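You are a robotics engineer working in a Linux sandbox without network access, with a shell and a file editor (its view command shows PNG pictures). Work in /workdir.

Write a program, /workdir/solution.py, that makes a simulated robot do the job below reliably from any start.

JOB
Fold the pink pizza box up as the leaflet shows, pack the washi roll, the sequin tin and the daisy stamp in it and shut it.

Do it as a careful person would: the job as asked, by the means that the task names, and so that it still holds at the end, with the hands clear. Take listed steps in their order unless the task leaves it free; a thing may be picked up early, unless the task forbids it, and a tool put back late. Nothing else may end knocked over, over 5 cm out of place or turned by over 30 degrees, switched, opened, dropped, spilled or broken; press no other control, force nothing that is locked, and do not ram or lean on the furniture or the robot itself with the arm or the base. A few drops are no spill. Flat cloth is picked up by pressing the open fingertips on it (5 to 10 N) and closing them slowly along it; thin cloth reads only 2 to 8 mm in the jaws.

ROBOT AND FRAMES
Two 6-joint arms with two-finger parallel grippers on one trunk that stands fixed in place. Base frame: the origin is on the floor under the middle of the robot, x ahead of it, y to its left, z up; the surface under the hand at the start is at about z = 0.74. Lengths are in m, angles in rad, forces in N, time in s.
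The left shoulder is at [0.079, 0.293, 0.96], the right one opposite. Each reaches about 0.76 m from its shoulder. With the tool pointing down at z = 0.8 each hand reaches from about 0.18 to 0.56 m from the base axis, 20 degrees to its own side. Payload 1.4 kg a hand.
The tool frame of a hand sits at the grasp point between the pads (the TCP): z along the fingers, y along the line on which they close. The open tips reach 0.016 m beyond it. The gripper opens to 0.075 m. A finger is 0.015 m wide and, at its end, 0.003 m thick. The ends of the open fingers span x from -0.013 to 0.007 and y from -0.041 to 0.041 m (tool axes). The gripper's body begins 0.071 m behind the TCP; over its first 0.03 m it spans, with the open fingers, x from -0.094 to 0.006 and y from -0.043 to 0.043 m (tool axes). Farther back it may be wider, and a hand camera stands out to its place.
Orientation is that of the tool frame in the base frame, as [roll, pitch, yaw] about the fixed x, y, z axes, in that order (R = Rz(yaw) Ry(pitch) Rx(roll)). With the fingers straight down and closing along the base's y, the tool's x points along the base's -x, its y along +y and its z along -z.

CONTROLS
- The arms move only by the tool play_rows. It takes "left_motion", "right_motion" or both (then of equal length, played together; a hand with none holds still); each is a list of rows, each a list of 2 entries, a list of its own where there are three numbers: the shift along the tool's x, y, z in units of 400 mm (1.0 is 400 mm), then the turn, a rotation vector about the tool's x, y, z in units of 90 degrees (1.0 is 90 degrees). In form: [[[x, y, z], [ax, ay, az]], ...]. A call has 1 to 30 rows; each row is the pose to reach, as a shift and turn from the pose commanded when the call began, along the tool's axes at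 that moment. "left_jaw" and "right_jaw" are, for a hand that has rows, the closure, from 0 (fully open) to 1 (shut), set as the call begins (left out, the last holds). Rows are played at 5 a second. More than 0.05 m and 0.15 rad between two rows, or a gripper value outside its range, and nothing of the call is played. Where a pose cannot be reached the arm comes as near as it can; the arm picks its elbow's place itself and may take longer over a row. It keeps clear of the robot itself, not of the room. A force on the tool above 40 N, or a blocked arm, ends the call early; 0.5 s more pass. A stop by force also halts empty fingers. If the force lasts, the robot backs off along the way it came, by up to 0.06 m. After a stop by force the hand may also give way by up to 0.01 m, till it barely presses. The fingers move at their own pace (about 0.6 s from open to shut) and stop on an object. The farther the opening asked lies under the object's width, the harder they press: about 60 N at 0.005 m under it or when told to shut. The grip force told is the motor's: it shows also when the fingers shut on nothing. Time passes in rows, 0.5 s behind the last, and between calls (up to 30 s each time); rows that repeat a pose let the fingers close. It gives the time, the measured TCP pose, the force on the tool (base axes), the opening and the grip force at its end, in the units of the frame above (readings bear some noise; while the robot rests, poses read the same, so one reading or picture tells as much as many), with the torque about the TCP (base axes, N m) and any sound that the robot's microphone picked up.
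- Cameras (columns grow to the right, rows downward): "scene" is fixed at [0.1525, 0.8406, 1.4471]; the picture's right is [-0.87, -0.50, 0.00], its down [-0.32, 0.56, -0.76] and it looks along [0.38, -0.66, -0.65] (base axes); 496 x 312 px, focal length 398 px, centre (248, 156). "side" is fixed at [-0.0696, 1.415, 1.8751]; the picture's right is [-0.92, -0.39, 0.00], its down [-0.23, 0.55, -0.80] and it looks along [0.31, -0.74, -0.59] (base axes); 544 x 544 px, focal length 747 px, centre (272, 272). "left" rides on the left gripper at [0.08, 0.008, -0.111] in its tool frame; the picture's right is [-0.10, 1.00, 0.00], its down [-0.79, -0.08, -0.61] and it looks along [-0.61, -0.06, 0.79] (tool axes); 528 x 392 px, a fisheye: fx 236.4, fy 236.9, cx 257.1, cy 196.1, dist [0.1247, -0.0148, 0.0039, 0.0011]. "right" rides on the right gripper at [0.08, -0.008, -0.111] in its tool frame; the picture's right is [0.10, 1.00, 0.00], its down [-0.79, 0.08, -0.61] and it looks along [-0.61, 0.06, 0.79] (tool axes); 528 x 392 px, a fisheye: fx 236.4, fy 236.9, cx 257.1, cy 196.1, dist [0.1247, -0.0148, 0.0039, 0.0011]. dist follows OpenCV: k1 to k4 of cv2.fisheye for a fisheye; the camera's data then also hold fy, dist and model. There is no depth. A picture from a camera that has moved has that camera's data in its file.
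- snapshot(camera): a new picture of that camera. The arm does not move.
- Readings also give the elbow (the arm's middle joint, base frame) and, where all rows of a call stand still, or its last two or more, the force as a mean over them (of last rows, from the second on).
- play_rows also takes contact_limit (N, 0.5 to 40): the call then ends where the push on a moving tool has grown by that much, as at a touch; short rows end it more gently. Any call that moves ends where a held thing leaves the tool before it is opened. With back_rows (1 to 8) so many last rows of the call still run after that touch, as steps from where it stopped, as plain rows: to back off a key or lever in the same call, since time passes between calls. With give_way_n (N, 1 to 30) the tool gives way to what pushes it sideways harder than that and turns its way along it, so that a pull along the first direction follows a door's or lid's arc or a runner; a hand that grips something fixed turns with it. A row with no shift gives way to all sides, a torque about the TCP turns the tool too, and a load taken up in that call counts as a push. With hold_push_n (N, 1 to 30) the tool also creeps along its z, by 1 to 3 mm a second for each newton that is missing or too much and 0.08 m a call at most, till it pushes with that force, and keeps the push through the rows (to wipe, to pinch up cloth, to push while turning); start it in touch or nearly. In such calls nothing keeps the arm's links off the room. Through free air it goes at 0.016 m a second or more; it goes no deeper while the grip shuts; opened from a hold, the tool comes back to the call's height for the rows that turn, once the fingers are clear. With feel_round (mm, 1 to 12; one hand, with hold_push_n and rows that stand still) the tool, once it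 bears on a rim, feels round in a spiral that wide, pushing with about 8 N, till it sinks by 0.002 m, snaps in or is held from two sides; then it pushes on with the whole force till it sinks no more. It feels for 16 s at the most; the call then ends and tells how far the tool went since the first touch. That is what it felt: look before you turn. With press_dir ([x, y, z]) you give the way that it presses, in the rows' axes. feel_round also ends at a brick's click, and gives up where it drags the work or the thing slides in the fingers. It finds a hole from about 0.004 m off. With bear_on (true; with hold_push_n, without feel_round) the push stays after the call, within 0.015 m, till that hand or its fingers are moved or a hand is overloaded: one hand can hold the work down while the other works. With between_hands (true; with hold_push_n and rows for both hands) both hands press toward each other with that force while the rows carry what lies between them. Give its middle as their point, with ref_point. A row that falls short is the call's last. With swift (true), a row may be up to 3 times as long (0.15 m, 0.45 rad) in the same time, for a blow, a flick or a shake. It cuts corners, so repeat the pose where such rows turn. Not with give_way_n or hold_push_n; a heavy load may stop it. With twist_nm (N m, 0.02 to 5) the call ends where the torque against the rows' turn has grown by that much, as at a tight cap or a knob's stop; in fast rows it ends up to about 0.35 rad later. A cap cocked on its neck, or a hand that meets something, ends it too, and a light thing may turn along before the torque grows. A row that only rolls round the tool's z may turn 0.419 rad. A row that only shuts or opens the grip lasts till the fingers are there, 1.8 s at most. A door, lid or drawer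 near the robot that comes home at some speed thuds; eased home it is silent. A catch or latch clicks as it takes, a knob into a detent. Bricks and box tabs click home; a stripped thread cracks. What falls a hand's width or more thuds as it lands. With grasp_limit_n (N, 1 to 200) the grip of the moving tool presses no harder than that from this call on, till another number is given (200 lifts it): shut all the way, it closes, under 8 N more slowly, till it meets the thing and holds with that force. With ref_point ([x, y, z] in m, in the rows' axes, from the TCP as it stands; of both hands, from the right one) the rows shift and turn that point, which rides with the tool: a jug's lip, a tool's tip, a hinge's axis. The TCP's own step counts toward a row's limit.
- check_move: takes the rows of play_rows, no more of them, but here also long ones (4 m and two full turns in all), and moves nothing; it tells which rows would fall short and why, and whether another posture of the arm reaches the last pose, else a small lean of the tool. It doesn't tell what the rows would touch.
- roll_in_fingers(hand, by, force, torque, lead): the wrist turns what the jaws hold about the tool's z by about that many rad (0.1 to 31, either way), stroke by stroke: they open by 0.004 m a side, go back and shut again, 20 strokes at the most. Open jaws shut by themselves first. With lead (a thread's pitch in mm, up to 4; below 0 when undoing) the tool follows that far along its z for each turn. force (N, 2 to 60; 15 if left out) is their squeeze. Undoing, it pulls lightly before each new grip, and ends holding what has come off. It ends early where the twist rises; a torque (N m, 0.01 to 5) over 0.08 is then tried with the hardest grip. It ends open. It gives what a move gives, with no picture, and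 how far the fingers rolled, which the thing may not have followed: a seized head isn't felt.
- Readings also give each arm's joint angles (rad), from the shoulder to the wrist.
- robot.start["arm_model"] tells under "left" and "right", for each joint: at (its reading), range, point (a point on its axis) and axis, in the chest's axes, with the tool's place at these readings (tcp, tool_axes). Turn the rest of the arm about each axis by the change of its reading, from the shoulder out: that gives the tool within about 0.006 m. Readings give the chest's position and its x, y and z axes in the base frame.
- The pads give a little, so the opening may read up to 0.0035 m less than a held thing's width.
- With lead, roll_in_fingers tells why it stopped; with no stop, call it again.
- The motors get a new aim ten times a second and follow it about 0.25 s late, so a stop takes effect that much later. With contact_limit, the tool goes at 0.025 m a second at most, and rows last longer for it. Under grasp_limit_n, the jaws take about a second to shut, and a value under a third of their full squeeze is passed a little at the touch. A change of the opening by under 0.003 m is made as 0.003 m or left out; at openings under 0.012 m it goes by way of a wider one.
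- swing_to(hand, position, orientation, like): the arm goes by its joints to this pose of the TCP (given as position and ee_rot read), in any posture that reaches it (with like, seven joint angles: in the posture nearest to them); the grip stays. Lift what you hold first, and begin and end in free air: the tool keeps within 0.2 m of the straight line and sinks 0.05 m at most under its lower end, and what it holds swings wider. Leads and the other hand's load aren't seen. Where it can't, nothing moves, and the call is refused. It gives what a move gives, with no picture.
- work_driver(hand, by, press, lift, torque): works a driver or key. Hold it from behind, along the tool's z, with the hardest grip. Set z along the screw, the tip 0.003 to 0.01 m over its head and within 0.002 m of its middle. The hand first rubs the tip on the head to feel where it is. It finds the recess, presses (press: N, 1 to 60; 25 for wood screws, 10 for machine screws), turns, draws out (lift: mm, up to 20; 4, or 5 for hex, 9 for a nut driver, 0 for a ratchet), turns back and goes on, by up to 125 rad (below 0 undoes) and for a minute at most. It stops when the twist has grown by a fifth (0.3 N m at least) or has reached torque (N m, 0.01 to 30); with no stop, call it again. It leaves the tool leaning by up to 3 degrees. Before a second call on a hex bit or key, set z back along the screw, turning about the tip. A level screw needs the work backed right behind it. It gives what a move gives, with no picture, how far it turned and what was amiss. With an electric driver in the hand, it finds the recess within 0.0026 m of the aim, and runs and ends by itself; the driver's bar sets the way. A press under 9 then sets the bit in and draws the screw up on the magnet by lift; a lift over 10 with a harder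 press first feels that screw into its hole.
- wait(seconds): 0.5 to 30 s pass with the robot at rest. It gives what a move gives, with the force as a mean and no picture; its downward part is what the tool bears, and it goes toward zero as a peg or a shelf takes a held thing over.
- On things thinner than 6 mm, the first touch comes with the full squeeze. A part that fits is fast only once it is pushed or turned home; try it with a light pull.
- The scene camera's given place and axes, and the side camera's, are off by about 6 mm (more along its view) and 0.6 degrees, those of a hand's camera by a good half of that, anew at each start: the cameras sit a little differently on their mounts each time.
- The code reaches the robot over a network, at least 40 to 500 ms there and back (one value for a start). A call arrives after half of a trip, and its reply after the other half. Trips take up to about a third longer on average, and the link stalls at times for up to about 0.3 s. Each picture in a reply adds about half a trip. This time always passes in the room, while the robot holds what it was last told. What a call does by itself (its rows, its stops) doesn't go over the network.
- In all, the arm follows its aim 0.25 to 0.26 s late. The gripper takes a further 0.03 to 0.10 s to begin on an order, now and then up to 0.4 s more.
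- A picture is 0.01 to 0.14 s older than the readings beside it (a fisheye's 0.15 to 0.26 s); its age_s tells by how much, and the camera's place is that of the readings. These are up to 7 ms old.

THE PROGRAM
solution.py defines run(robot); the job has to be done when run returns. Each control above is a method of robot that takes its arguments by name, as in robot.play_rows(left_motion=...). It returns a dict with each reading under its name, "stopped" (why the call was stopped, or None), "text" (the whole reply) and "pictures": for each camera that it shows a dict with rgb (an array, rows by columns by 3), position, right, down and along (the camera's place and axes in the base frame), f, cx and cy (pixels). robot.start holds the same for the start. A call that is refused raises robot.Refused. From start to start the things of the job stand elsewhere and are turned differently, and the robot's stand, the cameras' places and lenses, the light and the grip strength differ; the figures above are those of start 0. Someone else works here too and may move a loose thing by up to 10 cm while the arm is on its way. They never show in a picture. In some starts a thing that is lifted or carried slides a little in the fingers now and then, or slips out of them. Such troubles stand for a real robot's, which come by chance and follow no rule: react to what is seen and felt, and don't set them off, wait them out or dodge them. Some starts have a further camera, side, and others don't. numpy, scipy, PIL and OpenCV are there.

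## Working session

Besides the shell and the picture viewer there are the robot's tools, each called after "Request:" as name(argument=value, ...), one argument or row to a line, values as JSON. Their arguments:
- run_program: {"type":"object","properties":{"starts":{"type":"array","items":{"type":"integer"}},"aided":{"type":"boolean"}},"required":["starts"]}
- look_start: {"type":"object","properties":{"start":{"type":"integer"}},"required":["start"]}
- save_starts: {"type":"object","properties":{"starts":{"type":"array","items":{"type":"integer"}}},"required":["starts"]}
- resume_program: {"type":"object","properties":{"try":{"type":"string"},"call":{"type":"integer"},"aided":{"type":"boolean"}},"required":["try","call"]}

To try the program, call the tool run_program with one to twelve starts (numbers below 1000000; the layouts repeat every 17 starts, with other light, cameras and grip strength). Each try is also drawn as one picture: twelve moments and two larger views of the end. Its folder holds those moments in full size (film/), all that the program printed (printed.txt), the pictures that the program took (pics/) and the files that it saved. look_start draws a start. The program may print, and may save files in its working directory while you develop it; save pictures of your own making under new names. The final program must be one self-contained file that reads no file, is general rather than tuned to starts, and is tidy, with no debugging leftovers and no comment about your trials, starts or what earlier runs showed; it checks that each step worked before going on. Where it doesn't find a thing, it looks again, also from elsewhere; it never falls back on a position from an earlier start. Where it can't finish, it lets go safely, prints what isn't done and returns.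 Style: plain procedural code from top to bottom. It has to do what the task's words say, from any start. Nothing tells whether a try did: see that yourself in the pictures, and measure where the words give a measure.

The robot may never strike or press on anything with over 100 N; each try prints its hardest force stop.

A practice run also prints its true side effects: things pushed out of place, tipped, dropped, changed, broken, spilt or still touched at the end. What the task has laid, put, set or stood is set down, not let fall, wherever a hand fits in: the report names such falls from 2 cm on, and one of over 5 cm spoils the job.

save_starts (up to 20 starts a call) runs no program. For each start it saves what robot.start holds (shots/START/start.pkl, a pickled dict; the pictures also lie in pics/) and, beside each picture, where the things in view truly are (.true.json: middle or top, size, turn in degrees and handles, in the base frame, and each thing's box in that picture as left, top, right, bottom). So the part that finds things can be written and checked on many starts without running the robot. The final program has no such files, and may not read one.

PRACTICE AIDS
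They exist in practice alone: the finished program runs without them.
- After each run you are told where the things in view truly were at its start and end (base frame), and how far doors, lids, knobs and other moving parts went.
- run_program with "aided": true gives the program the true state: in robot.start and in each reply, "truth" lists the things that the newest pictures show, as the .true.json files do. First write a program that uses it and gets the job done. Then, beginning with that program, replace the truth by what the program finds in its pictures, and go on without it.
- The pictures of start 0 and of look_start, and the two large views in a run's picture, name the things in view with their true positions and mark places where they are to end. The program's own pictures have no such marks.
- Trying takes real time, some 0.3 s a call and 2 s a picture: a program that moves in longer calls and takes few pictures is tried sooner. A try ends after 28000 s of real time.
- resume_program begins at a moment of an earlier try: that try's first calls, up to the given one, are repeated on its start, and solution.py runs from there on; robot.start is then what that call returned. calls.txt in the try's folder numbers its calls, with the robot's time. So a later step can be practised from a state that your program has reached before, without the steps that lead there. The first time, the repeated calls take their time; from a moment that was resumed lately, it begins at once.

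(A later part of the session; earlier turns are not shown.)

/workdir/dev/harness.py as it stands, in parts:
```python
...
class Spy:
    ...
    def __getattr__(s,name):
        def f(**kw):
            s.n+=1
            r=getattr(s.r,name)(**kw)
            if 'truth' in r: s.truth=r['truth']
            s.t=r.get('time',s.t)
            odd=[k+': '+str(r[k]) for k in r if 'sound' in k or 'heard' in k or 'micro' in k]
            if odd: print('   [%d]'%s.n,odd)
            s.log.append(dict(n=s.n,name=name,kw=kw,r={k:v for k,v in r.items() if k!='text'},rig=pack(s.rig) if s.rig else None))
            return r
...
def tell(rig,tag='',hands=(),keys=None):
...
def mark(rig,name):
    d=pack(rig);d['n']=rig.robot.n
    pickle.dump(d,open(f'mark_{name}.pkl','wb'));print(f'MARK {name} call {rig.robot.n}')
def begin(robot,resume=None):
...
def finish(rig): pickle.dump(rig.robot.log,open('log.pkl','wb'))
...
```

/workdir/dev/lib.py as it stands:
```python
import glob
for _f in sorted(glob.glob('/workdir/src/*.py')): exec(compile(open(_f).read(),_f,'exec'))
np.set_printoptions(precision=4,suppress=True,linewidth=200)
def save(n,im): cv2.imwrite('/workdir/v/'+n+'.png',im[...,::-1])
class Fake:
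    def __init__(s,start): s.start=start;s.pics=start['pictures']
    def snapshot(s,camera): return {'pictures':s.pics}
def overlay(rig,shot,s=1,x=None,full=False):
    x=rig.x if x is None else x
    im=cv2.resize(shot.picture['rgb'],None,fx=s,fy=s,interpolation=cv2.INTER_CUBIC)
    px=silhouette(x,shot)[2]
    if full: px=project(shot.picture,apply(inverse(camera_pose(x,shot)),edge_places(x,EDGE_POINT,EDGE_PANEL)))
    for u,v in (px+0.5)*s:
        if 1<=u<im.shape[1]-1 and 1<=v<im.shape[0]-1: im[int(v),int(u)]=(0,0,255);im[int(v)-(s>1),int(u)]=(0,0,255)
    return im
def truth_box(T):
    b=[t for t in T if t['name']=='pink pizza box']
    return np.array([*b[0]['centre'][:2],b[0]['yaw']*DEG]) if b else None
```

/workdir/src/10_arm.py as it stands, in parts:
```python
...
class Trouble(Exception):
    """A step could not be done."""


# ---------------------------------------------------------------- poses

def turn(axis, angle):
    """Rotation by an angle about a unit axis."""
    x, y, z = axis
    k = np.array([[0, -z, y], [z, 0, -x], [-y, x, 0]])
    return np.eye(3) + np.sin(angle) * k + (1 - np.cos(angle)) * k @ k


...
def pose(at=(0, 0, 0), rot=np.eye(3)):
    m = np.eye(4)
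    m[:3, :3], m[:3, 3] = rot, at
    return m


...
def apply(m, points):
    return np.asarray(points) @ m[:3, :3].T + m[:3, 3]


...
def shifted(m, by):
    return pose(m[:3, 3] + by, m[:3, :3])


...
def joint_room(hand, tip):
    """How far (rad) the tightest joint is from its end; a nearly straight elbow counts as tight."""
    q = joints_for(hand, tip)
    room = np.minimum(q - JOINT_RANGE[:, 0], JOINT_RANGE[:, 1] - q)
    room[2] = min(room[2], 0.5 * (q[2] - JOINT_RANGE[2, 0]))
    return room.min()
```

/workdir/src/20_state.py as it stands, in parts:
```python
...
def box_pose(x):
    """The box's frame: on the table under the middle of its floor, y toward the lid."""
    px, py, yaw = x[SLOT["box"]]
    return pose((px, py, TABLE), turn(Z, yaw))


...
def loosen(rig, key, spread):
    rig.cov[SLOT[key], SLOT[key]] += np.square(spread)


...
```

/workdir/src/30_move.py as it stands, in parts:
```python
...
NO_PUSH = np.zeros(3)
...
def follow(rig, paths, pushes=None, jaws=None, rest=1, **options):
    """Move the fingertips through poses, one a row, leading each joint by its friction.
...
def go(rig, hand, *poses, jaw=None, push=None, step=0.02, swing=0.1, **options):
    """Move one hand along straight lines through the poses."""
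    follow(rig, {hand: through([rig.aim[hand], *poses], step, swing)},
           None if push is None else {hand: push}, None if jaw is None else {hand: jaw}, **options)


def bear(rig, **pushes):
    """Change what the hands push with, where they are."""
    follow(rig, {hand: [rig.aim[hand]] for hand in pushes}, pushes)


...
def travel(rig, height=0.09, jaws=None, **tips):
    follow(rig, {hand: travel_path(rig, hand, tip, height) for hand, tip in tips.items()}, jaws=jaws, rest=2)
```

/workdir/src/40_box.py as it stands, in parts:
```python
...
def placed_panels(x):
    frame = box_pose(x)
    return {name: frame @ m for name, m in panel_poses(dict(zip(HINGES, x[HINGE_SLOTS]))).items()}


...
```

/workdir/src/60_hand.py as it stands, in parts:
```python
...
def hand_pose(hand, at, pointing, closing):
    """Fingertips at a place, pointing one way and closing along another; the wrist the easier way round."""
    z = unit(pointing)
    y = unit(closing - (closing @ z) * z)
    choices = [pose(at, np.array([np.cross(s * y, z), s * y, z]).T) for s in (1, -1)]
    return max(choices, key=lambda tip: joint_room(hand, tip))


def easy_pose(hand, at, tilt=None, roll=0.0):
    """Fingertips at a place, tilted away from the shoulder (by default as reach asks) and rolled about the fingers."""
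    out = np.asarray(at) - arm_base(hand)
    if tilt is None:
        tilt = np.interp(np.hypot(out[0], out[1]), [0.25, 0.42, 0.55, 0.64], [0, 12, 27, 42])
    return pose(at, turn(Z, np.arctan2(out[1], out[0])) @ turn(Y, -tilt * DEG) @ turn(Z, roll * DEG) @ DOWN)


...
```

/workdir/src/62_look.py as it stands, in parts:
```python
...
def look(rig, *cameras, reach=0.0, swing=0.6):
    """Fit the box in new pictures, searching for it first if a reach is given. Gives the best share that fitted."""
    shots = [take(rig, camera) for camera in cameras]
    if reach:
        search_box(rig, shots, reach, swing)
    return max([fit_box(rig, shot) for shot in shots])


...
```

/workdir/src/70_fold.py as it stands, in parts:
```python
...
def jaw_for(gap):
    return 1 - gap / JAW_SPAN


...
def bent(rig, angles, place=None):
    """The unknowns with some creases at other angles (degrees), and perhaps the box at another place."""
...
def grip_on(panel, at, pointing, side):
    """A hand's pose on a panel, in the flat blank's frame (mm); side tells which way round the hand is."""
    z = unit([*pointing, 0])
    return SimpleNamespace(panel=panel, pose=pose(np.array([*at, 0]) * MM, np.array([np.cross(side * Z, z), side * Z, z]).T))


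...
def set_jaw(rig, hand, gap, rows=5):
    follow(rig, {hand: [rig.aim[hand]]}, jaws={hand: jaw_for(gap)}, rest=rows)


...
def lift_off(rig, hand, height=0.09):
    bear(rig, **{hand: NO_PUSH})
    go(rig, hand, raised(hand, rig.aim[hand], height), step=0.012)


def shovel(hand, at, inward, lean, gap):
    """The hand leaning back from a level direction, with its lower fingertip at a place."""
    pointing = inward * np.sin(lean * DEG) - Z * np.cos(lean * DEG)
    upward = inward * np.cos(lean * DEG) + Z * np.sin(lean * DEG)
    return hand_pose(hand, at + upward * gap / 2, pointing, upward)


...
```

```bash
cd /workdir; cat > solution.py <<'E'
import sys; sys.path.insert(0,'/workdir/dev')
from harness import *
def run(robot):
    rig=begin(robot,('039_start14','held'))
    try: work(rig)
    finally: finish(rig)
LEFT=[grip_on('left side',(-108,0),(1,0),s) for s in (1,-1)]
K=['Ls','Rs','Lfe','Rfe','fw','top','in','bw']
def relook(rig):
    travel(rig,.14,jaws={'left':0,'right':0},left=easy_pose('left',(.36,.32,.89)),right=easy_pose('right',(.33,-.03,.89)))
    loosen(rig,'box',[.003,.003,.02]);print(round(look(rig,'left','right'),2),end=' ')
def work(rig):
    B=box_pose(rig.x);inward=B[:3,1];h='right'
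    gap=.042
    def ease(t): return max([t@pose(rot=turn(Y,s*20*DEG)) for s in (1,-1)],key=lambda m:joint_room(h,m))
    def at(fw,th,lean,d=152):
        top=min(.65*th,95)
        fr=placed_panels(bent(rig,{'front wall':fw,'wall top':top,'inner wall':th-top}))['inner wall']
        return ease(shovel(h,apply(fr,(0,-d*MM,-BOARD/2)),inward,lean,-gap-.002)),fr[:3,2]
    t=at(50,0,35)[0]
    travel(rig,.1,jaws={h:jaw_for(gap)},right=shifted(t,-inward*.03))
    def seg(a,b,n):
        rows=np.linspace(a,b,n+1)[1:];P=[at(*r[:3]) for r in rows]
        follow(rig,{h:[p[0] for p in P]},{h:[p[1]*r[3]-Z*r[4] for p,r in zip(P,rows)]});tell(rig,str(b),[h],K)
    go(rig,h,t,step=.008)
    keys=[(50,0,35,0,0),(90,0,30,1,0),(90,30,25,4,3),(90,60,20,6,3),(90,90,10,9,2),(90,115,5,8,2),(90,135,0,6,2)]
    for a,b in zip(keys,keys[1:]): seg(a,b,8)
    for g,z in ((.03,30),(.02,26),(.012,22),(0,20)):
        go(rig,h,ease(hand_pose(h,apply(B,(0,-.0706+max(g,.009)/2,z*MM)),-Z,inward)),jaw=jaw_for(g),step=.004,push=NO_PUSH,rest=4);tell(rig,'squeeze %.4f'%rig.reply['right_finger_gap'],[h],K)
    print(rig.reply['text'][-300:])
    set_jaw(rig,h,.04);tell(rig,'open',[h],K)
    lift_off(rig,h,.1);lift_off(rig,'left');rig.x=bent(rig,{'front wall':90,'wall top':90,'inner wall':90,'left side':90,'right side':90,'left front ear':90,'right front ear':90});relook(rig);tell(rig,'done')
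    mark(rig,'rolled')
E
```

```text
(no output)
```

Request:
resume_program(
  try="039_start14",
  call=251,
  aided=true,
)

```text
start 14: the program crashed; ended at 664 s after 10 calls; force stops 0; side effects: swap box front is still touched; swap box inner is still touched; swap box back is still touched; picture: runs/040_start14/film.png
truly, at the start (base frame, m): pink pizza box middle [0.46, 0.279, 0.741], turned -160.0 degrees; washi roll middle [0.593, -0.082, 0.752], turned 99.0 degrees; pink pizza box inside top [0.461, 0.277, 0.743], turned -160.0 degrees; sequin tin middle [0.518, -0.07, 0.752], turned 111.0 degrees; daisy stamp middle [0.45, -0.101, 0.753], turned 91.0 degrees; pink pizza box right back ear middle [0.398, 0.157, 0.741], turned to 0.0 degrees (shut 90.0, open 0.0); pink pizza box right side middle [0.366, 0.244, 0.741], turned to -0.0 degrees (shut 90.0, open 0.0); goods tray middle [0.52, -0.082, 0.746], turned 99.0 degrees; pink pizza box right lid wing middle [0.439, 0.075, 0.741], turned to 0.0 degrees (shut 90.0, open 0.0); pink pizza box right front ear middle [0.333, 0.333, 0.741], turned to -0.0 degrees (shut 90.0, open 0.0); pink pizza box back wall middle [0.492, 0.191, 0.741], turned to -0.0 degrees (shut 90.0, open 0.0); pink pizza box lid flap middle [0.551, 0.03, 0.741], turned to 0.0 degrees (shut 90.0, open 0.0); pink pizza box lid middle [0.522, 0.108, 0.741], turned to 0.0 degrees (shut 90.0, open 0.0); pink pizza box front wall middle [0.428, 0.366, 0.741], turned to -0.0 degrees (shut 90.0, open 0.0); pink pizza box wall top middle [0.419, 0.392, 0.741], turned to -0.0 degrees (shut 90.0, open 0.0); pink pizza box inner wall middle [0.41, 0.417, 0.741], turned to 0.0 degrees (shut 90.0, open 0.0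)
truly, at the end (base frame, m): pink pizza box middle [0.336, 0.178, 0.741], turned 3.0 degrees; washi roll middle [0.593, -0.082, 0.752], turned 99.0 degrees; pink pizza box inside top [0.336, 0.18, 0.743], turned 3.0 degrees; sequin tin middle [0.518, -0.07, 0.752], turned 111.0 degrees; daisy stamp middle [0.45, -0.101, 0.753], turned 91.0 degrees; pink pizza box wall top middle [0.339, 0.113, 0.789], turned to 97.1 degrees (shut 90.0, open 0.0); pink pizza box inner wall middle [0.338, 0.125, 0.767], turned to 59.5 degrees (shut 90.0, open 0.0); pink pizza box front wall middle [0.339, 0.109, 0.766], turned to 90.5 degrees (shut 90.0, open 0.0); pink pizza box back wall middle [0.331, 0.271, 0.741], turned to -0.0 degrees (shut 90.0, open 0.0); pink pizza box left front ear middle [0.292, 0.11, 0.765], turned to 90.0 degrees (shut 90.0, open 0.0); pink pizza box right front ear middle [0.386, 0.115, 0.765], turned to 90.0 degrees (shut 90.0, open 0.0); pink pizza box right back ear middle [0.382, 0.248, 0.765], turned to 85.9 degrees (shut 90.0, open 0.0); pink pizza box left back ear middle [0.283, 0.242, 0.765], turned to 87.2 degrees (shut 90.0, open 0.0); pink pizza box lid middle [0.326, 0.359, 0.742], turned to 0.2 degrees (shut 90.0, open 0.0); pink pizza box left side middle [0.259, 0.174, 0.766], turned to 90.0 degrees (shut 90.0, open 0.0); pink pizza box right side middle [0.412, 0.182, 0.766], turned to 90.0 degrees (shut 90.0, open 0.0)
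truly, parts that move: pink pizza box right back ear turns from 90 (shut) to 0 (open) degrees: 0 at the start, 0 to 86 on the way, 85.9 at the end; pink pizza box right side turns from 90 (shut) to 0 (open) degrees: -0 at the start, -0 to 90 on the way, 90 at the end; pink pizza box right lid wing turns from 90 (shut) to 0 (open) degrees: 0 at the start, 0 to 0.8 on the way, 0.8 at the end; pink pizza box right front ear turns from 90 (shut) to 0 (open) degrees: -0 at the start, -0 to 102.9 on the way, 90 at the end; pink pizza box back wall turns from 90 (shut) to 0 (open) degrees: -0 at the start, -0.8 to 2.4 on the way, -0 at the end; pink pizza box lid flap turns from 90 (shut) to 0 (open) degrees: 0 at the start, 0 to 0.1 on the way, 0.1 at the end; pink pizza box lid turns from 90 (shut) to 0 (open) degrees: 0 at the start, 0 to 0.3 on the way, 0.2 at the end; pink pizza box front wall turns from 90 (shut) to 0 (open) degrees: -0 at the start, -0 to 91.6 on the way, 90.5 at the end
, 0, 30, 1, 0) Lfe=90 Rfe=90 fw=90 top=3 in=2 bw=2 box 336,178,3 tilt 2 est+2+2+0 |r at -0,-90,72.2 err -0.3,0.2,-1.0 F [-2 -5  2]
[255 650s] (90, 30, 25, 4, 3) Ls=84 Lfe=104 Rfe=102 fw=92 top=24 in=11 bw=-0 box 336,178,3 est+2+2+0 |r at -1,-79,65.2 err -0.7,-5.1,-6.2 F [-3 -9  5]
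[256 652s] (90, 60, 20, 6, 3) Ls=84 Rs=84 Lfe=104 Rfe=103 fw=92 top=65 in=11 bw=-0 box 336,178,3 est+2+2+0 |r at -1,-68,53.6 err -0.6,-6.3,-8.7 F [-3 -8  7]
[257 655s] (90, 90, 10, 9, 2) Ls=85 Rs=85 Lfe=104 Rfe=103 fw=91 top=65 in=22 bw=-0 box 336,178,3 est+2+2+0 |r at -0,-68,53.6 err -0.1,-10.9,3.3 F [-3 -7 15]
[258 657s] (90, 115, 5, 8, 2) Ls=86 Rs=86 Lfe=104 Rfe=103 fw=91 top=68 in=24 bw=-0 box 336,178,3 est+2+2+0 |r at -0,-68,53.0 err -0.1,-10.0,14.5 F [-2 -4 17]
[259 660s] (90, 135, 0, 6, 2) Ls=88 Rs=88 Lfe=104 Rfe=102 fw=91 top=74 in=24 bw=-0 box 336,178,3 est+2+2+0 |r at 1,-70,51.7 err 1.5,-6.8,21.1 F [-3 -3  9]
[260 662s] squeeze 0.0304 Ls=90 Rs=90 Lfe=90 Rfe=90 fw=89 top=95 in=47 bw=0 box 336,178,3 est+2+2+0 |r at -1,-59,27.6 err -0.9,-3.7,-2.4 F [-4 -7  0]
Traceback (most recent call last):
  File "solution.py", line 5, in run
    try: work(rig)
         ~~~~^^^^^
  File "solution.py", line 29, in work
    go(rig,h,ease(hand_pose(h,apply(B,(0,-.0706+max(g,.009)/2,z*MM)),-Z,inward)),jaw=jaw_for(g),step=.004,push=NO_PUSH,rest=4);tell(rig,'squeeze %.4f'%rig.reply['right_finger_gap'],[h],K)
    ~~^^^^^^^^^^^^^^^^^^^^^^^^^^^^^^^^^^^^^^^^^^^^^^^^^^^^^^^^^^^^^^^^^^^^^^^^^^^^^^^^^^^^^^^^^^^^^^^^^^^^^^^^^^^^^^^^^^^^^^^^
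  File "/workdir/src/30_move.py", line 75, in go
    follow(rig, {hand: through([rig.aim[hand], *poses], step, swing)},
    ~~~~~~^^^^^^^^^^^^^^^^^^^^^^^^^^^^^^^^^^^^^^^^^^^^^^^^^^^^^^^^^^^^
  File "/workdir/src/30_move.py", line 70, in follow
    play(rig, orders, jaws, **options)
    ~~~~^^^^^^^^^^^^^^^^^^^^^^^^^^^^^^
  File "/workdir/src/30_move.py", line 42, in play
    raise Trouble(f"a move ended early: {cause}")
lib.Trouble: a move ended early: stopped in row 4 (right hand): the held thing left the tool; the commanded pose is now the measured one
```

```bash
cd /workdir; python3 - <<'E'
s=open('solution.py').read()
s=s.replace("[p[1]*r[3]-Z*r[4] for p,r in zip(P,rows)]","[inward*r[3]-Z*r[4] for p,r in zip(P,rows)]")
a=s.index("    keys=");b=s.index("    print(rig.reply['text']")
s=s[:a]+'''    keys=[(50,0,35,0,0),(90,0,30,.5,0),(90,30,25,3.5,4.5),(90,60,20,1.5,6.5),(90,80,12,-2.5,6.5),(90,100,6,-3.5,6),(90,135,0,-3.5,4)]
    for a,b in zip(keys,keys[1:]): seg(a,b,8)
    go(rig,h,ease(hand_pose(h,apply(B,(0,-.0706+.015,.026)),-Z,inward)),jaw=jaw_for(.032),step=.004,push=NO_PUSH,rest=2);tell(rig,'squeeze %.4f'%rig.reply['right_finger_gap'],[h],K)
    lift_off(rig,'left')
    set_jaw(rig,h,0,8);tell(rig,'squeeze %.4f'%rig.reply['right_finger_gap'],[h],K)
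'''+s[b:].replace("lift_off(rig,'left');","")
open('solution.py','w').write(s)
E
```

```text
(no output)
```

Request:
resume_program(
  try="039_start14",
  call=251,
  aided=true,
)

```text
start 14: the program ran to its end; ended at 679 s after 18 calls; force stops 0; side effects: none; picture: runs/041_start14/film.png
truly, at the start (base frame, m): pink pizza box middle [0.46, 0.279, 0.741], turned -160.0 degrees; washi roll middle [0.593, -0.082, 0.752], turned 99.0 degrees; pink pizza box inside top [0.461, 0.277, 0.743], turned -160.0 degrees; sequin tin middle [0.518, -0.07, 0.752], turned 111.0 degrees; daisy stamp middle [0.45, -0.101, 0.753], turned 91.0 degrees; pink pizza box right back ear middle [0.398, 0.157, 0.741], turned to 0.0 degrees (shut 90.0, open 0.0); pink pizza box right side middle [0.366, 0.244, 0.741], turned to -0.0 degrees (shut 90.0, open 0.0); goods tray middle [0.52, -0.082, 0.746], turned 99.0 degrees; pink pizza box right lid wing middle [0.439, 0.075, 0.741], turned to 0.0 degrees (shut 90.0, open 0.0); pink pizza box right front ear middle [0.333, 0.333, 0.741], turned to -0.0 degrees (shut 90.0, open 0.0); pink pizza box back wall middle [0.492, 0.191, 0.741], turned to -0.0 degrees (shut 90.0, open 0.0); pink pizza box lid flap middle [0.551, 0.03, 0.741], turned to 0.0 degrees (shut 90.0, open 0.0); pink pizza box lid middle [0.522, 0.108, 0.741], turned to 0.0 degrees (shut 90.0, open 0.0); pink pizza box front wall middle [0.428, 0.366, 0.741], turned to -0.0 degrees (shut 90.0, open 0.0); pink pizza box wall top middle [0.419, 0.392, 0.741], turned to -0.0 degrees (shut 90.0, open 0.0); pink pizza box inner wall middle [0.41, 0.417, 0.741], turned to 0.0 degrees (shut 90.0, open 0.0)
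truly, at the end (base frame, m): pink pizza box middle [0.335, 0.192, 0.741], turned 4.0 degrees; washi roll middle [0.593, -0.082, 0.752], turned 99.0 degrees; pink pizza box inside top [0.335, 0.194, 0.743], turned 4.0 degrees; sequin tin middle [0.518, -0.07, 0.752], turned 111.0 degrees; daisy stamp middle [0.45, -0.101, 0.753], turned 91.0 degrees; pink pizza box right back ear middle [0.382, 0.264, 0.768], turned to 85.6 degrees (shut 90.0, open 0.0); pink pizza box back wall middle [0.329, 0.286, 0.741], turned to 0.0 degrees (shut 90.0, open 0.0); pink pizza box left back ear middle [0.279, 0.256, 0.768], turned to 87.0 degrees (shut 90.0, open 0.0); pink pizza box lid middle [0.322, 0.373, 0.742], turned to 0.0 degrees (shut 90.0, open 0.0); pink pizza box wall top middle [0.342, 0.096, 0.783], turned to 55.9 degrees (shut 90.0, open 0.0); pink pizza box inner wall middle [0.341, 0.115, 0.802], turned to 30.5 degrees (shut 90.0, open 0.0); pink pizza box right lid wing middle [0.412, 0.383, 0.742], turned to 0.8 degrees (shut 90.0, open 0.0); pink pizza box right side middle [0.414, 0.198, 0.766], turned to 84.5 degrees (shut 90.0, open 0.0); pink pizza box front wall middle [0.341, 0.109, 0.761], turned to 52.8 degrees (shut 90.0, open 0.0); pink pizza box left front ear middle [0.291, 0.122, 0.768], turned to 86.7 degrees (shut 90.0, open 0.0); pink pizza box left lid wing middle [0.232, 0.37, 0.742], turned to 0.9 degrees (shut 90.0, open 0.0)
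truly, parts that move: pink pizza box right back ear turns from 90 (shut) to 0 (open) degrees: 0 at the start, 0 to 85.9 on the way, 85.6 at the end; pink pizza box right side turns from 90 (shut) to 0 (open) degrees: -0 at the start, -0 to 91.6 on the way, 84.5 at the end; pink pizza box right lid wing turns from 90 (shut) to 0 (open) degrees: 0 at the start, 0 to 0.8 on the way, 0.8 at the end; pink pizza box right front ear turns from 90 (shut) to 0 (open) degrees: -0 at the start, -0 to 104.1 on the way, 87.5 at the end; pink pizza box back wall turns from 90 (shut) to 0 (open) degrees: -0 at the start, -0 to 1.7 on the way, 0 at the end; pink pizza box lid flap turns from 90 (shut) to 0 (open) degrees: 0 at the start, 0 to 0.1 on the way, 0.1 at the end; pink pizza box lid turns from 90 (shut) to 0 (open) degrees: 0 at the start, -0.2 to 0.2 on the way, 0 at the end; pink pizza box front wall turns from 90 (shut) to 0 (open) degrees: -0 at the start, -0 to 91.6 on the way, 52.8 at the end
[254 647s] (90, 0, 30, 0.5, 0) Lfe=90 Rfe=90 fw=90 top=2 in=1 bw=2 box 336,178,3 tilt 2 est+2+2+0 |r at -0,-92,70.2 err -0.5,-2.3,-3.0 F [-2 -5  2]
[255 650s] (90, 30, 25, 3.5, 4.5) Ls=84 Lfe=105 Rfe=103 fw=92 top=23 in=11 bw=-0 box 336,178,3 est+2+2+0 |r at -1,-80,64.8 err -0.9,-5.7,-6.7 F [-3 -9  4]
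[256 652s] (90, 60, 20, 1.5, 6.5) Ls=84 Rs=84 Lfe=105 Rfe=104 fw=92 top=65 in=11 bw=-0 box 336,178,3 est+2+2+0 |r at -0,-69,53.6 err -0.5,-7.2,-8.7 F [-3 -6  6]
[257 655s] (90, 80, 12, -2.5, 6.5) Ls=84 Rs=84 Lfe=104 Rfe=104 fw=92 top=66 in=12 bw=-0 box 336,178,3 est+2+2+0 |r at -0,-70,55.3 err -0.3,-11.7,0.2 F [-3 -4 10]
[258 657s] (90, 100, 6, -3.5, 6) Ls=85 Rs=85 Lfe=104 Rfe=104 fw=91 top=68 in=14 bw=-0 box 336,178,3 est+2+2+0 |r at -0,-69,55.7 err -0.0,-12.4,9.4 F [-2 -4 11]
[259 660s] (90, 135, 0, -3.5, 4) Ls=92 Rs=92 Lfe=98 Rfe=100 fw=91 top=92 in=14 bw=-0 box 336,178,3 est+2+2+0 |r at 1,-71,47.8 err 1.4,-7.1,17.2 F [-3 -4 12]
[260 662s] squeeze 0.0317 Ls=91 Rs=92 Lfe=95 Rfe=98 fw=90 top=94 in=13 bw=-0 box 336,178,3 est+2+2+0 |r at 2,-59,45.0 err 1.6,-3.5,19.0 F [-4 -7  6]
[263 669s] squeeze 0.0104 Ls=90 Rs=91 Lfe=90 Rfe=90 fw=90 top=97 in=59 bw=0 box 336,192,4 est+2-12-1 |r at 5,-53,43.9 err 4.8,2.4,17.9 F [-4 -5  7]
rce: 58.4
right_joint angles: [1.03, 0.981, 0.0, 1.08, 0.855, 1.869, 0.923]
right_elbow: [0.1831, -0.0951, 1.1071]
right joints allow a turn about the tool's z of: [1.047, -0.349]
chest position: [-0.0001, -0.0003, 0.9598]
chest axes: [[1.0, 0.0, 0.0001], [0.0, 1.0, 0.0001], [-0.0001, -0.0001, 1.0]]
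[264 671s] open Ls=89 Rs=89 Lfe=89 Rfe=89 fw=87 top=88 in=45 bw=0 box 336,193,4 est+2-13-1 |r at 5,-52,36.1 err 4.5,3.8,10.1 F [-2 -2  2]
0.45 [269 678s] done Rs=84 Lfe=87 Lbe=87 Rbe=86 fw=53 top=56 in=30 box 335,192,4 est+2-14+0
MARK rolled call 269
```

```bash
cd /workdir; python3 - <<'E'
s=open('solution.py').read()
s=s.replace("d=152","d=160").replace("gap=.042","gap=.046")
a=s.index("    keys=");b=s.index("    for a,b in zip(keys")
s=s[:a]+'''    keys=[(50,0,35,0,0),(90,0,30,.5,0),(90,30,25,3.2,2.8),(90,60,20,2,5),(90,80,12,-1.5,6),(90,100,6,-3.5,5.5),(90,135,0,-4,4)]
'''+s[b:]
open('solution.py','w').write(s)
E
```

```text
(no output)
```

Request:
resume_program(
  try="039_start14",
  call=251,
  aided=true,
)

```text
start 14: the program ran to its end; ended at 679 s after 18 calls; force stops 0; side effects: none; picture: runs/042_start14/film.png
truly, at the start (base frame, m): pink pizza box middle [0.46, 0.279, 0.741], turned -160.0 degrees; washi roll middle [0.593, -0.082, 0.752], turned 99.0 degrees; pink pizza box inside top [0.461, 0.277, 0.743], turned -160.0 degrees; sequin tin middle [0.518, -0.07, 0.752], turned 111.0 degrees; daisy stamp middle [0.45, -0.101, 0.753], turned 91.0 degrees; pink pizza box right back ear middle [0.398, 0.157, 0.741], turned to 0.0 degrees (shut 90.0, open 0.0); pink pizza box right side middle [0.366, 0.244, 0.741], turned to -0.0 degrees (shut 90.0, open 0.0); goods tray middle [0.52, -0.082, 0.746], turned 99.0 degrees; pink pizza box right lid wing middle [0.439, 0.075, 0.741], turned to 0.0 degrees (shut 90.0, open 0.0); pink pizza box right front ear middle [0.333, 0.333, 0.741], turned to -0.0 degrees (shut 90.0, open 0.0); pink pizza box back wall middle [0.492, 0.191, 0.741], turned to -0.0 degrees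 (shut 90.0, open 0.0); pink pizza box lid flap middle [0.551, 0.03, 0.741], turned to 0.0 degrees (shut 90.0, open 0.0); pink pizza box lid middle [0.522, 0.108, 0.741], turned to 0.0 degrees (shut 90.0, open 0.0); pink pizza box front wall middle [0.428, 0.366, 0.741], turned to -0.0 degrees (shut 90.0, open 0.0); pink pizza box wall top middle [0.419, 0.392, 0.741], turned to -0.0 degrees (shut 90.0, open 0.0); pink pizza box inner wall middle [0.41, 0.417, 0.741], turned to 0.0 degrees (shut 90.0, open 0.0)
truly, at the end (base frame, m): pink pizza box middle [0.337, 0.193, 0.742], turned 3.0 degrees; washi roll middle [0.593, -0.082, 0.752], turned 99.0 degrees; pink pizza box inside top [0.337, 0.194, 0.743], turned 3.0 degrees; sequin tin middle [0.518, -0.07, 0.752], turned 111.0 degrees; daisy stamp middle [0.45, -0.101, 0.753], turned 91.0 degrees; pink pizza box right back ear middle [0.385, 0.263, 0.768], turned to 85.5 degrees (shut 90.0, open 0.0); pink pizza box left back ear middle [0.282, 0.257, 0.768], turned to 86.9 degrees (shut 90.0, open 0.0); pink pizza box back wall middle [0.332, 0.286, 0.742], turned to -0.0 degrees (shut 90.0, open 0.0); pink pizza box lid middle [0.327, 0.374, 0.742], turned to -0.0 degrees (shut 90.0, open 0.0); pink pizza box wall top middle [0.342, 0.096, 0.783], turned to 54.5 degrees (shut 90.0, open 0.0); pink pizza box right lid wing middle [0.417, 0.381, 0.742], turned to 0.8 degrees (shut 90.0, open 0.0); pink pizza box inner wall middle [0.34, 0.12, 0.792], turned to 59.3 degrees (shut 90.0, open 0.0); pink pizza box right side middle [0.415, 0.197, 0.766], turned to 84.6 degrees (shut 90.0, open 0.0); pink pizza box front wall middle [0.341, 0.109, 0.761], turned to 52.7 degrees (shut 90.0, open 0.0); pink pizza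 box left lid wing middle [0.237, 0.372, 0.742], turned to 0.9 degrees (shut 90.0, open 0.0); pink pizza box left front ear middle [0.291, 0.123, 0.768], turned to 86.7 degrees (shut 90.0, open 0.0)
truly, parts that move: pink pizza box right back ear turns from 90 (shut) to 0 (open) degrees: 0 at the start, 0 to 85.9 on the way, 85.5 at the end; pink pizza box right side turns from 90 (shut) to 0 (open) degrees: -0 at the start, -0 to 90.1 on the way, 84.6 at the end; pink pizza box right lid wing turns from 90 (shut) to 0 (open) degrees: 0 at the start, 0 to 0.8 on the way, 0.8 at the end; pink pizza box right front ear turns from 90 (shut) to 0 (open) degrees: -0 at the start, -0 to 100.2 on the way, 87.2 at the end; pink pizza box back wall turns from 90 (shut) to 0 (open) degrees: -0 at the start, -0.3 to 1.6 on the way, -0 at the end; pink pizza box lid flap turns from 90 (shut) to 0 (open) degrees: 0 at the start, 0 to 0.1 on the way, 0.1 at the end; pink pizza box lid turns from 90 (shut) to 0 (open) degrees: 0 at the start, -0.3 to 0.2 on the way, -0 at the end; pink pizza box front wall turns from 90 (shut) to 0 (open) degrees: -0 at the start, -0 to 91.3 on the way, 52.7 at the end
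[254 647s] (90, 0, 30, 0.5, 0) Lfe=90 Rfe=90 fw=89 top=3 in=2 bw=2 box 336,178,3 tilt 2 est+2+2+0 |r at -1,-93,77.4 err -0.9,-1.8,-2.8 F [-2 -5  2]
[255 650s] (90, 30, 25, 3.2, 2.8) Lfe=101 Rfe=100 fw=91 top=23 in=12 bw=-0 box 336,178,3 est+2+2+0 |r at -1,-77,70.8 err -1.3,-5.1,-6.8 F [-3 -9  2]
[256 652s] (90, 60, 20, 2, 5) Ls=84 Rs=84 Lfe=101 Rfe=100 fw=91 top=62 in=12 bw=-0 box 336,178,3 est+2+2+0 |r at -1,-64,56.2 err -0.9,-6.7,-9.4 F [-3 -7  3]
[257 655s] (90, 80, 12, -1.5, 6) Ls=85 Rs=84 Lfe=100 Rfe=100 fw=91 top=63 in=26 bw=-0 box 336,178,3 est+2+2+0 |r at -1,-63,52.6 err -0.6,-10.9,-3.5 F [-3 -4  8]
[258 657s] (90, 100, 6, -3.5, 5.5) Ls=85 Rs=85 Lfe=100 Rfe=100 fw=91 top=62 in=34 bw=-0 box 336,178,3 est+2+2+0 |r at -1,-64,51.6 err -0.5,-12.5,6.9 F [-2 -3 10]
[259 660s] (90, 135, 0, -4, 4) Ls=90 Rs=90 Lfe=90 Rfe=90 fw=89 top=97 in=62 bw=-0 box 336,178,3 est+2+2+0 |r at -3,-75,16.3 err -2.8,-14.6,-8.6 F [-3 -2  3]
[260 661s] squeeze 0.0322 Ls=90 Rs=90 Lfe=90 Rfe=90 fw=88 top=95 in=51 bw=1 box 336,178,3 tilt 1 est+2+2+0 |r at -3,-59,22.1 err -2.7,-3.2,-3.9 F [-1 -2  0]
[263 669s] squeeze 0.0085 Ls=88 Rs=88 Lfe=90 Rfe=90 fw=90 top=71 in=110 bw=-0 box 337,193,3 est+1-13+0 |r at -1,-54,24.1 err -1.3,1.3,-1.9 F [ 0 -1  0]
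85
right_gripper_force: 58.2
right_joint angles: [1.035, 1.014, 0.0, 1.094, 0.833, 1.859, 0.93]
right_elbow: [0.1852, -0.0901, 1.1]
right joints allow a turn about the tool's z of: [1.047, -0.349]
chest position: [-0.0, -0.0002, 0.9598]
chest axes: [[1.0, 0.0, 0.0], [0.0, 1.0, 0.0], [0.0, 0.0, 1.0]]
[264 671s] open Ls=88 Rs=88 Lfe=89 Rfe=89 fw=87 top=68 in=79 bw=-0 box 337,190,3 est+1-10+0 |r at -1,-54,24.1 err -1.1,1.6,-1.9 F [0 1 2]
0.38 [269 678s] done Rs=85 Lfe=87 Lbe=87 Rbe=86 fw=53 top=54 in=59 box 337,193,3 est+1-16+0
MARK rolled call 269
```

```bash
cd /workdir; python3 - <<'E'
s=open('solution.py').read()
a=s.index("    go(rig,h,ease(hand_pose");b=s.index("    set_jaw(rig,h,.04)")
s=s[:a]+'''    go(rig,h,ease(hand_pose(h,apply(B,(0,-.0706+.015,.032)),-Z,inward)),jaw=jaw_for(.032),step=.004,push=NO_PUSH,rest=2);tell(rig,'squeeze %.4f'%rig.reply['right_finger_gap'],[h],K)
    lift_off(rig,'left')
    for g in (.022,.015,.012):
        set_jaw(rig,h,g,3);tell(rig,'squeeze %.4f %.0f'%(rig.reply['right_finger_gap'],rig.reply['right_gripper_force']),[h],K)
        go(rig,h,shifted(rig.aim[h],-Z*.005),step=.002,push=-3*Z);tell(rig,'down',[h],K)
    set_jaw(rig,h,0,5);tell(rig,'squeeze %.4f'%rig.reply['right_finger_gap'],[h],K);print([l for l in rig.reply['text'].split('\\n') if 'click' in l or 'sound' in l])
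    bear(rig,right=NO_PUSH)
'''+s[b:]
s=s.replace("tell(rig,str(b),[h],K)","")
open('solution.py','w').write(s)
E
```

```text
(no output)
```

Request:
resume_program(
  try="039_start14",
  call=251,
  aided=true,
)

```text
start 14: the program crashed; ended at 668 s after 12 calls; force stops 0; side effects: swap box front is still touched; swap box inner is still touched; picture: runs/043_start14/film.png
truly, at the start (base frame, m): pink pizza box middle [0.46, 0.279, 0.741], turned -160.0 degrees; washi roll middle [0.593, -0.082, 0.752], turned 99.0 degrees; pink pizza box inside top [0.461, 0.277, 0.743], turned -160.0 degrees; sequin tin middle [0.518, -0.07, 0.752], turned 111.0 degrees; daisy stamp middle [0.45, -0.101, 0.753], turned 91.0 degrees; pink pizza box right back ear middle [0.398, 0.157, 0.741], turned to 0.0 degrees (shut 90.0, open 0.0); pink pizza box right side middle [0.366, 0.244, 0.741], turned to -0.0 degrees (shut 90.0, open 0.0); goods tray middle [0.52, -0.082, 0.746], turned 99.0 degrees; pink pizza box right lid wing middle [0.439, 0.075, 0.741], turned to 0.0 degrees (shut 90.0, open 0.0); pink pizza box right front ear middle [0.333, 0.333, 0.741], turned to -0.0 degrees (shut 90.0, open 0.0); pink pizza box back wall middle [0.492, 0.191, 0.741], turned to -0.0 degrees (shut 90.0, open 0.0); pink pizza box lid flap middle [0.551, 0.03, 0.741], turned to 0.0 degrees (shut 90.0, open 0.0); pink pizza box lid middle [0.522, 0.108, 0.741], turned to 0.0 degrees (shut 90.0, open 0.0); pink pizza box front wall middle [0.428, 0.366, 0.741], turned to -0.0 degrees (shut 90.0, open 0.0); pink pizza box wall top middle [0.419, 0.392, 0.741], turned to -0.0 degrees (shut 90.0, open 0.0); pink pizza box inner wall middle [0.41, 0.417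, 0.741], turned to 0.0 degrees (shut 90.0, open 0.0)
truly, at the end (base frame, m): pink pizza box middle [0.335, 0.184, 0.745], turned 3.0 degrees; washi roll middle [0.593, -0.082, 0.752], turned 99.0 degrees; pink pizza box inside top [0.335, 0.185, 0.747], turned 3.0 degrees; sequin tin middle [0.518, -0.07, 0.752], turned 111.0 degrees; daisy stamp middle [0.45, -0.101, 0.753], turned 91.0 degrees; pink pizza box inner wall middle [0.338, 0.131, 0.773], turned to 62.6 degrees (shut 90.0, open 0.0); pink pizza box wall top middle [0.339, 0.12, 0.796], turned to 96.5 degrees (shut 90.0, open 0.0); pink pizza box front wall middle [0.339, 0.115, 0.773], turned to 88.7 degrees (shut 90.0, open 0.0); pink pizza box left front ear middle [0.291, 0.117, 0.772], turned to 89.7 degrees (shut 90.0, open 0.0); pink pizza box right front ear middle [0.386, 0.122, 0.772], turned to 89.7 degrees (shut 90.0, open 0.0); pink pizza box left side middle [0.259, 0.181, 0.769], turned to 90.0 degrees (shut 90.0, open 0.0); pink pizza box right back ear middle [0.381, 0.255, 0.766], turned to 85.8 degrees (shut 90.0, open 0.0); pink pizza box left back ear middle [0.282, 0.249, 0.766], turned to 87.1 degrees (shut 90.0, open 0.0); pink pizza box back wall middle [0.33, 0.277, 0.742], turned to 2.3 degrees (shut 90.0, open 0.0); pink pizza box right side middle [0.411, 0.189, 0.769], turned to 90.0 degrees (shut 90.0, open 0.0); pink pizza box lid middle [0.325, 0.365, 0.741], turned to 0.4 degrees (shut 90.0, open 0.0)
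truly, parts that move: pink pizza box right back ear turns from 90 (shut) to 0 (open) degrees: 0 at the start, 0 to 85.9 on the way, 85.8 at the end; pink pizza box right side turns from 90 (shut) to 0 (open) degrees: -0 at the start, -0 to 90.3 on the way, 90 at the end; pink pizza box right lid wing turns from 90 (shut) to 0 (open) degrees: 0 at the start, 0 to 0.8 on the way, 0.8 at the end; pink pizza box right front ear turns from 90 (shut) to 0 (open) degrees: -0 at the start, -0 to 100.5 on the way, 89.7 at the end; pink pizza box back wall turns from 90 (shut) to 0 (open) degrees: -0 at the start, -0 to 2.9 on the way, 2.3 at the end; pink pizza box lid flap turns from 90 (shut) to 0 (open) degrees: 0 at the start, 0 to 0.1 on the way, 0.1 at the end; pink pizza box lid turns from 90 (shut) to 0 (open) degrees: 0 at the start, 0 to 0.4 on the way, 0.4 at the end; pink pizza box front wall turns from 90 (shut) to 0 (open) degrees: -0 at the start, -0 to 91.3 on the way, 88.7 at the end
[260 662s] squeeze 0.0322 Ls=90 Rs=90 Lfe=90 Rfe=90 fw=88 top=93 in=50 bw=3 box 336,178,3 tilt 3 est+2+2+0 |r at -2,-57,28.5 err -1.8,-1.6,-3.5 F [-3 -7  0]
Traceback (most recent call last):
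  File "solution.py", line 5, in run
    try: work(rig)
         ~~~~^^^^^
  File "solution.py", line 31, in work
    set_jaw(rig,h,g,3);tell(rig,'squeeze %.4f %.0f'%(rig.reply['right_finger_gap'],rig.reply['right_gripper_force']),[h],K)
    ~~~~~~~^^^^^^^^^^^
  File "/workdir/src/70_fold.py", line 54, in set_jaw
    follow(rig, {hand: [rig.aim[hand]]}, jaws={hand: jaw_for(gap)}, rest=rows)
    ~~~~~~^^^^^^^^^^^^^^^^^^^^^^^^^^^^^^^^^^^^^^^^^^^^^^^^^^^^^^^^^^^^^^^^^^^^
  File "/workdir/src/30_move.py", line 70, in follow
    play(rig, orders, jaws, **options)
    ~~~~^^^^^^^^^^^^^^^^^^^^^^^^^^^^^^
  File "/workdir/src/30_move.py", line 42, in play
    raise Trouble(f"a move ended early: {cause}")
lib.Trouble: a move ended early: stopped in row 1 (right hand): the held thing left the tool; the commanded pose is now the measured one
```

```bash
cd /workdir; python3 - <<'E'
p='src/10_arm.py';s=open(p).read()
s=s.replace('''    """A step could not be done."""
''','''    """A step could not be done."""


class Slip(Trouble):
    """The robot felt what it held leave the fingers."""
''')
open(p,'w').write(s)
p='src/30_move.py';s=open(p).read()
s=s.replace('''raise Trouble(f"a move ended early: {cause}")''','''raise (Slip if "left the tool" in cause else Trouble)(f"a move ended early: {cause}")''')
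open(p,'w').write(s)
p='dev/harness.py';s=open(p).read()
s=s.replace("odd=[k+': '+str(r[k]) for k in r if 'sound' in k or 'heard' in k or 'micro' in k]","odd=[k+': '+str(r[k])[:150] for k in r if not k.startswith(('left_','right_','chest','left joints','right joints')) and k not in ('time','text','pictures','truth') and r[k] is not None]")
open(p,'w').write(s)
s=open('solution.py').read()
a=s.index("    go(rig,h,ease(hand_pose");b=s.index("    set_jaw(rig,h,.04)")
s=s[:a]+'''    def T(t): tell(rig,t+' %.4f %.0f'%(rig.reply['right_finger_gap'],rig.reply['right_gripper_force']),[h],K)
    def quiet(f,*a,**k):
        try: f(*a,**k)
        except Slip: pass
    go(rig,h,ease(hand_pose(h,apply(B,(0,-.0706+.015,.024)),-Z,inward)),jaw=jaw_for(.032),step=.004,push=NO_PUSH,rest=2);T('in')
    lift_off(rig,'left')
    quiet(set_jaw,rig,h,0,5);T('shut')
    for k in range(3):
        quiet(set_jaw,rig,h,.013,4);T('loose')
        quiet(go,rig,h,shifted(rig.aim[h],-Z*.004),step=.002,push=-3*Z);T('down')
        quiet(set_jaw,rig,h,0,5);T('shut')
    bear(rig,right=NO_PUSH)
'''+s[b:]
open('solution.py','w').write(s)
E
```

```text
(no output)
```

Request:
resume_program(
  try="039_start14",
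  call=251,
  aided=true,
)

```text
start 14: the program ran to its end; ended at 698 s after 28 calls; force stops 0; side effects: none; picture: runs/044_start14/film.png
truly, at the start (base frame, m): pink pizza box middle [0.46, 0.279, 0.741], turned -160.0 degrees; washi roll middle [0.593, -0.082, 0.752], turned 99.0 degrees; pink pizza box inside top [0.461, 0.277, 0.743], turned -160.0 degrees; sequin tin middle [0.518, -0.07, 0.752], turned 111.0 degrees; daisy stamp middle [0.45, -0.101, 0.753], turned 91.0 degrees; pink pizza box right back ear middle [0.398, 0.157, 0.741], turned to 0.0 degrees (shut 90.0, open 0.0); pink pizza box right side middle [0.366, 0.244, 0.741], turned to -0.0 degrees (shut 90.0, open 0.0); goods tray middle [0.52, -0.082, 0.746], turned 99.0 degrees; pink pizza box right lid wing middle [0.439, 0.075, 0.741], turned to 0.0 degrees (shut 90.0, open 0.0); pink pizza box right front ear middle [0.333, 0.333, 0.741], turned to -0.0 degrees (shut 90.0, open 0.0); pink pizza box back wall middle [0.492, 0.191, 0.741], turned to -0.0 degrees (shut 90.0, open 0.0); pink pizza box lid flap middle [0.551, 0.03, 0.741], turned to 0.0 degrees (shut 90.0, open 0.0); pink pizza box lid middle [0.522, 0.108, 0.741], turned to 0.0 degrees (shut 90.0, open 0.0); pink pizza box front wall middle [0.428, 0.366, 0.741], turned to -0.0 degrees (shut 90.0, open 0.0); pink pizza box wall top middle [0.419, 0.392, 0.741], turned to -0.0 degrees (shut 90.0, open 0.0); pink pizza box inner wall middle [0.41, 0.417, 0.741], turned to 0.0 degrees (shut 90.0, open 0.0)
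truly, at the end (base frame, m): pink pizza box middle [0.338, 0.195, 0.741], turned 3.0 degrees; washi roll middle [0.593, -0.082, 0.752], turned 99.0 degrees; pink pizza box inside top [0.338, 0.197, 0.743], turned 3.0 degrees; sequin tin middle [0.518, -0.07, 0.752], turned 111.0 degrees; daisy stamp middle [0.45, -0.101, 0.753], turned 91.0 degrees; pink pizza box right back ear middle [0.385, 0.265, 0.766], turned to 85.4 degrees (shut 90.0, open 0.0); pink pizza box left back ear middle [0.285, 0.259, 0.766], turned to 86.9 degrees (shut 90.0, open 0.0); pink pizza box back wall middle [0.334, 0.288, 0.741], turned to 0.0 degrees (shut 90.0, open 0.0); pink pizza box lid middle [0.329, 0.376, 0.741], turned to -0.0 degrees (shut 90.0, open 0.0); pink pizza box right lid wing middle [0.419, 0.383, 0.742], turned to 0.8 degrees (shut 90.0, open 0.0); pink pizza box right side middle [0.415, 0.199, 0.766], turned to 88.9 degrees (shut 90.0, open 0.0); pink pizza box wall top middle [0.342, 0.129, 0.79], turned to 81.4 degrees (shut 90.0, open 0.0); pink pizza box left lid wing middle [0.239, 0.374, 0.742], turned to 0.9 degrees (shut 90.0, open 0.0); pink pizza box left side middle [0.262, 0.191, 0.766], turned to 88.9 degrees (shut 90.0, open 0.0); pink pizza box front wall middle [0.342, 0.126, 0.766], turned to 89.5 degrees (shut 90.0, open 0.0); pink pizza box left front ear middle [0.294, 0.127, 0.766], turned to 89.6 degrees (shut 90.0, open 0.0)
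truly, parts that move: pink pizza box right back ear turns from 90 (shut) to 0 (open) degrees: 0 at the start, 0 to 85.9 on the way, 85.4 at the end; pink pizza box right side turns from 90 (shut) to 0 (open) degrees: -0 at the start, -0 to 90.1 on the way, 88.9 at the end; pink pizza box right lid wing turns from 90 (shut) to 0 (open) degrees: 0 at the start, 0 to 0.8 on the way, 0.8 at the end; pink pizza box right front ear turns from 90 (shut) to 0 (open) degrees: -0 at the start, -0 to 100.5 on the way, 89.6 at the end; pink pizza box back wall turns from 90 (shut) to 0 (open) degrees: -0 at the start, -1.2 to 1.8 on the way, 0 at the end; pink pizza box lid flap turns from 90 (shut) to 0 (open) degrees: 0 at the start, 0 to 0.1 on the way, 0.1 at the end; pink pizza box lid turns from 90 (shut) to 0 (open) degrees: 0 at the start, -0.7 to 0.2 on the way, -0 at the end; pink pizza box front wall turns from 90 (shut) to 0 (open) degrees: -0 at the start, -0 to 91.3 on the way, 89.5 at the end
[260 661s] in 0.0322 2 Ls=90 Rs=90 Lfe=90 Rfe=90 fw=88 top=95 in=51 bw=1 box 336,178,3 tilt 1 est+2+2+0 |r at -3,-59,21.2 err -2.5,-3.4,-2.8 F [-4 -7 -1]
[263 669s] shut 0.0085 59 Ls=88 Rs=88 Lfe=90 Rfe=90 fw=90 top=73 in=107 bw=-1 box 339,197,3 est-1-17+0 |r at 1,-52,27.2 err 0.7,3.9,3.2 F [0 0 1]
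[264 671s] loose 0.0133 0 Ls=88 Rs=88 Lfe=90 Rfe=90 fw=90 top=76 in=103 bw=-0 box 338,196,3 est+0-16+0 |r at 0,-52,26.9 err 0.3,4.0,2.9 F [-1 -2  0]
[265 672s] down 0.0135 0 Ls=89 Rs=89 Lfe=90 Rfe=90 fw=90 top=80 in=99 bw=-0 box 338,189,3 est+0-9+0 |r at -6,-60,7.9 err -5.7,-4.0,-12.1 F [1 1 2]
   [266] ['heard: click, click']
[266 675s] shut 0.0085 59 Ls=89 Rs=89 Lfe=90 Rfe=90 fw=90 top=80 in=100 bw=0 box 338,188,3 est+0-8+0 |r at -5,-60,7.7 err -5.5,-4.0,-12.3 F [-1 -2  5]
[267 677s] loose 0.0135 0 Ls=89 Rs=89 Lfe=90 Rfe=90 fw=90 top=80 in=99 bw=-0 box 338,188,3 est+0-8+0 |r at -6,-60,6.0 err -5.6,-4.6,-14.0 F [ 0 -2  3]
[268 678s] down 0.0133 0 Ls=89 Rs=89 Lfe=90 Rfe=90 fw=90 top=80 in=99 bw=-0 box 338,188,3 est+0-8+0 |r at -5,-60,5.7 err -5.5,-4.8,-10.3 F [0 0 4]
[269 680s] shut 0.0085 59 Ls=89 Rs=89 Lfe=90 Rfe=90 fw=90 top=81 in=100 bw=0 box 338,188,3 est+0-8+0 |r at -5,-60,6.5 err -5.5,-3.9,-9.5 F [-1 -1  6]
[270 682s] loose 0.0133 0 Ls=89 Rs=89 Lfe=90 Rfe=90 fw=90 top=81 in=98 bw=0 box 338,188,3 est+0-8+0 |r at -5,-59,6.2 err -4.9,-3.7,-9.8 F [ 0 -2  4]
[271 684s] down 0.0133 0 Ls=89 Rs=89 Lfe=90 Rfe=90 fw=90 top=81 in=98 bw=-0 box 338,188,3 est+0-8+0 |r at -4,-59,5.9 err -4.4,-3.7,-6.1 F [0 0 5]
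[272 686s] shut 0.0085 59 Ls=89 Rs=89 Lfe=90 Rfe=90 fw=90 top=82 in=99 bw=0 box 338,189,3 est+0-9+0 |r at -4,-59,6.1 err -4.3,-3.2,-5.9 F [1 2 7]
[274 689s] open Ls=89 Rs=89 Lfe=90 Rfe=90 fw=90 top=81 in=98 bw=0 box 338,195,3 est+0-15+0 |r at -4,-64,7.0 err -4.4,-8.4,-5.0 F [0 0 0]
   [278] ['taken: ']
   [279] ['taken: ']
0.76 [279 697s] done Ls=89 Rs=89 Lfe=90 Lbe=87 Rbe=85 fw=90 top=81 box 338,195,3 est+2+1-0
MARK rolled call 279
```

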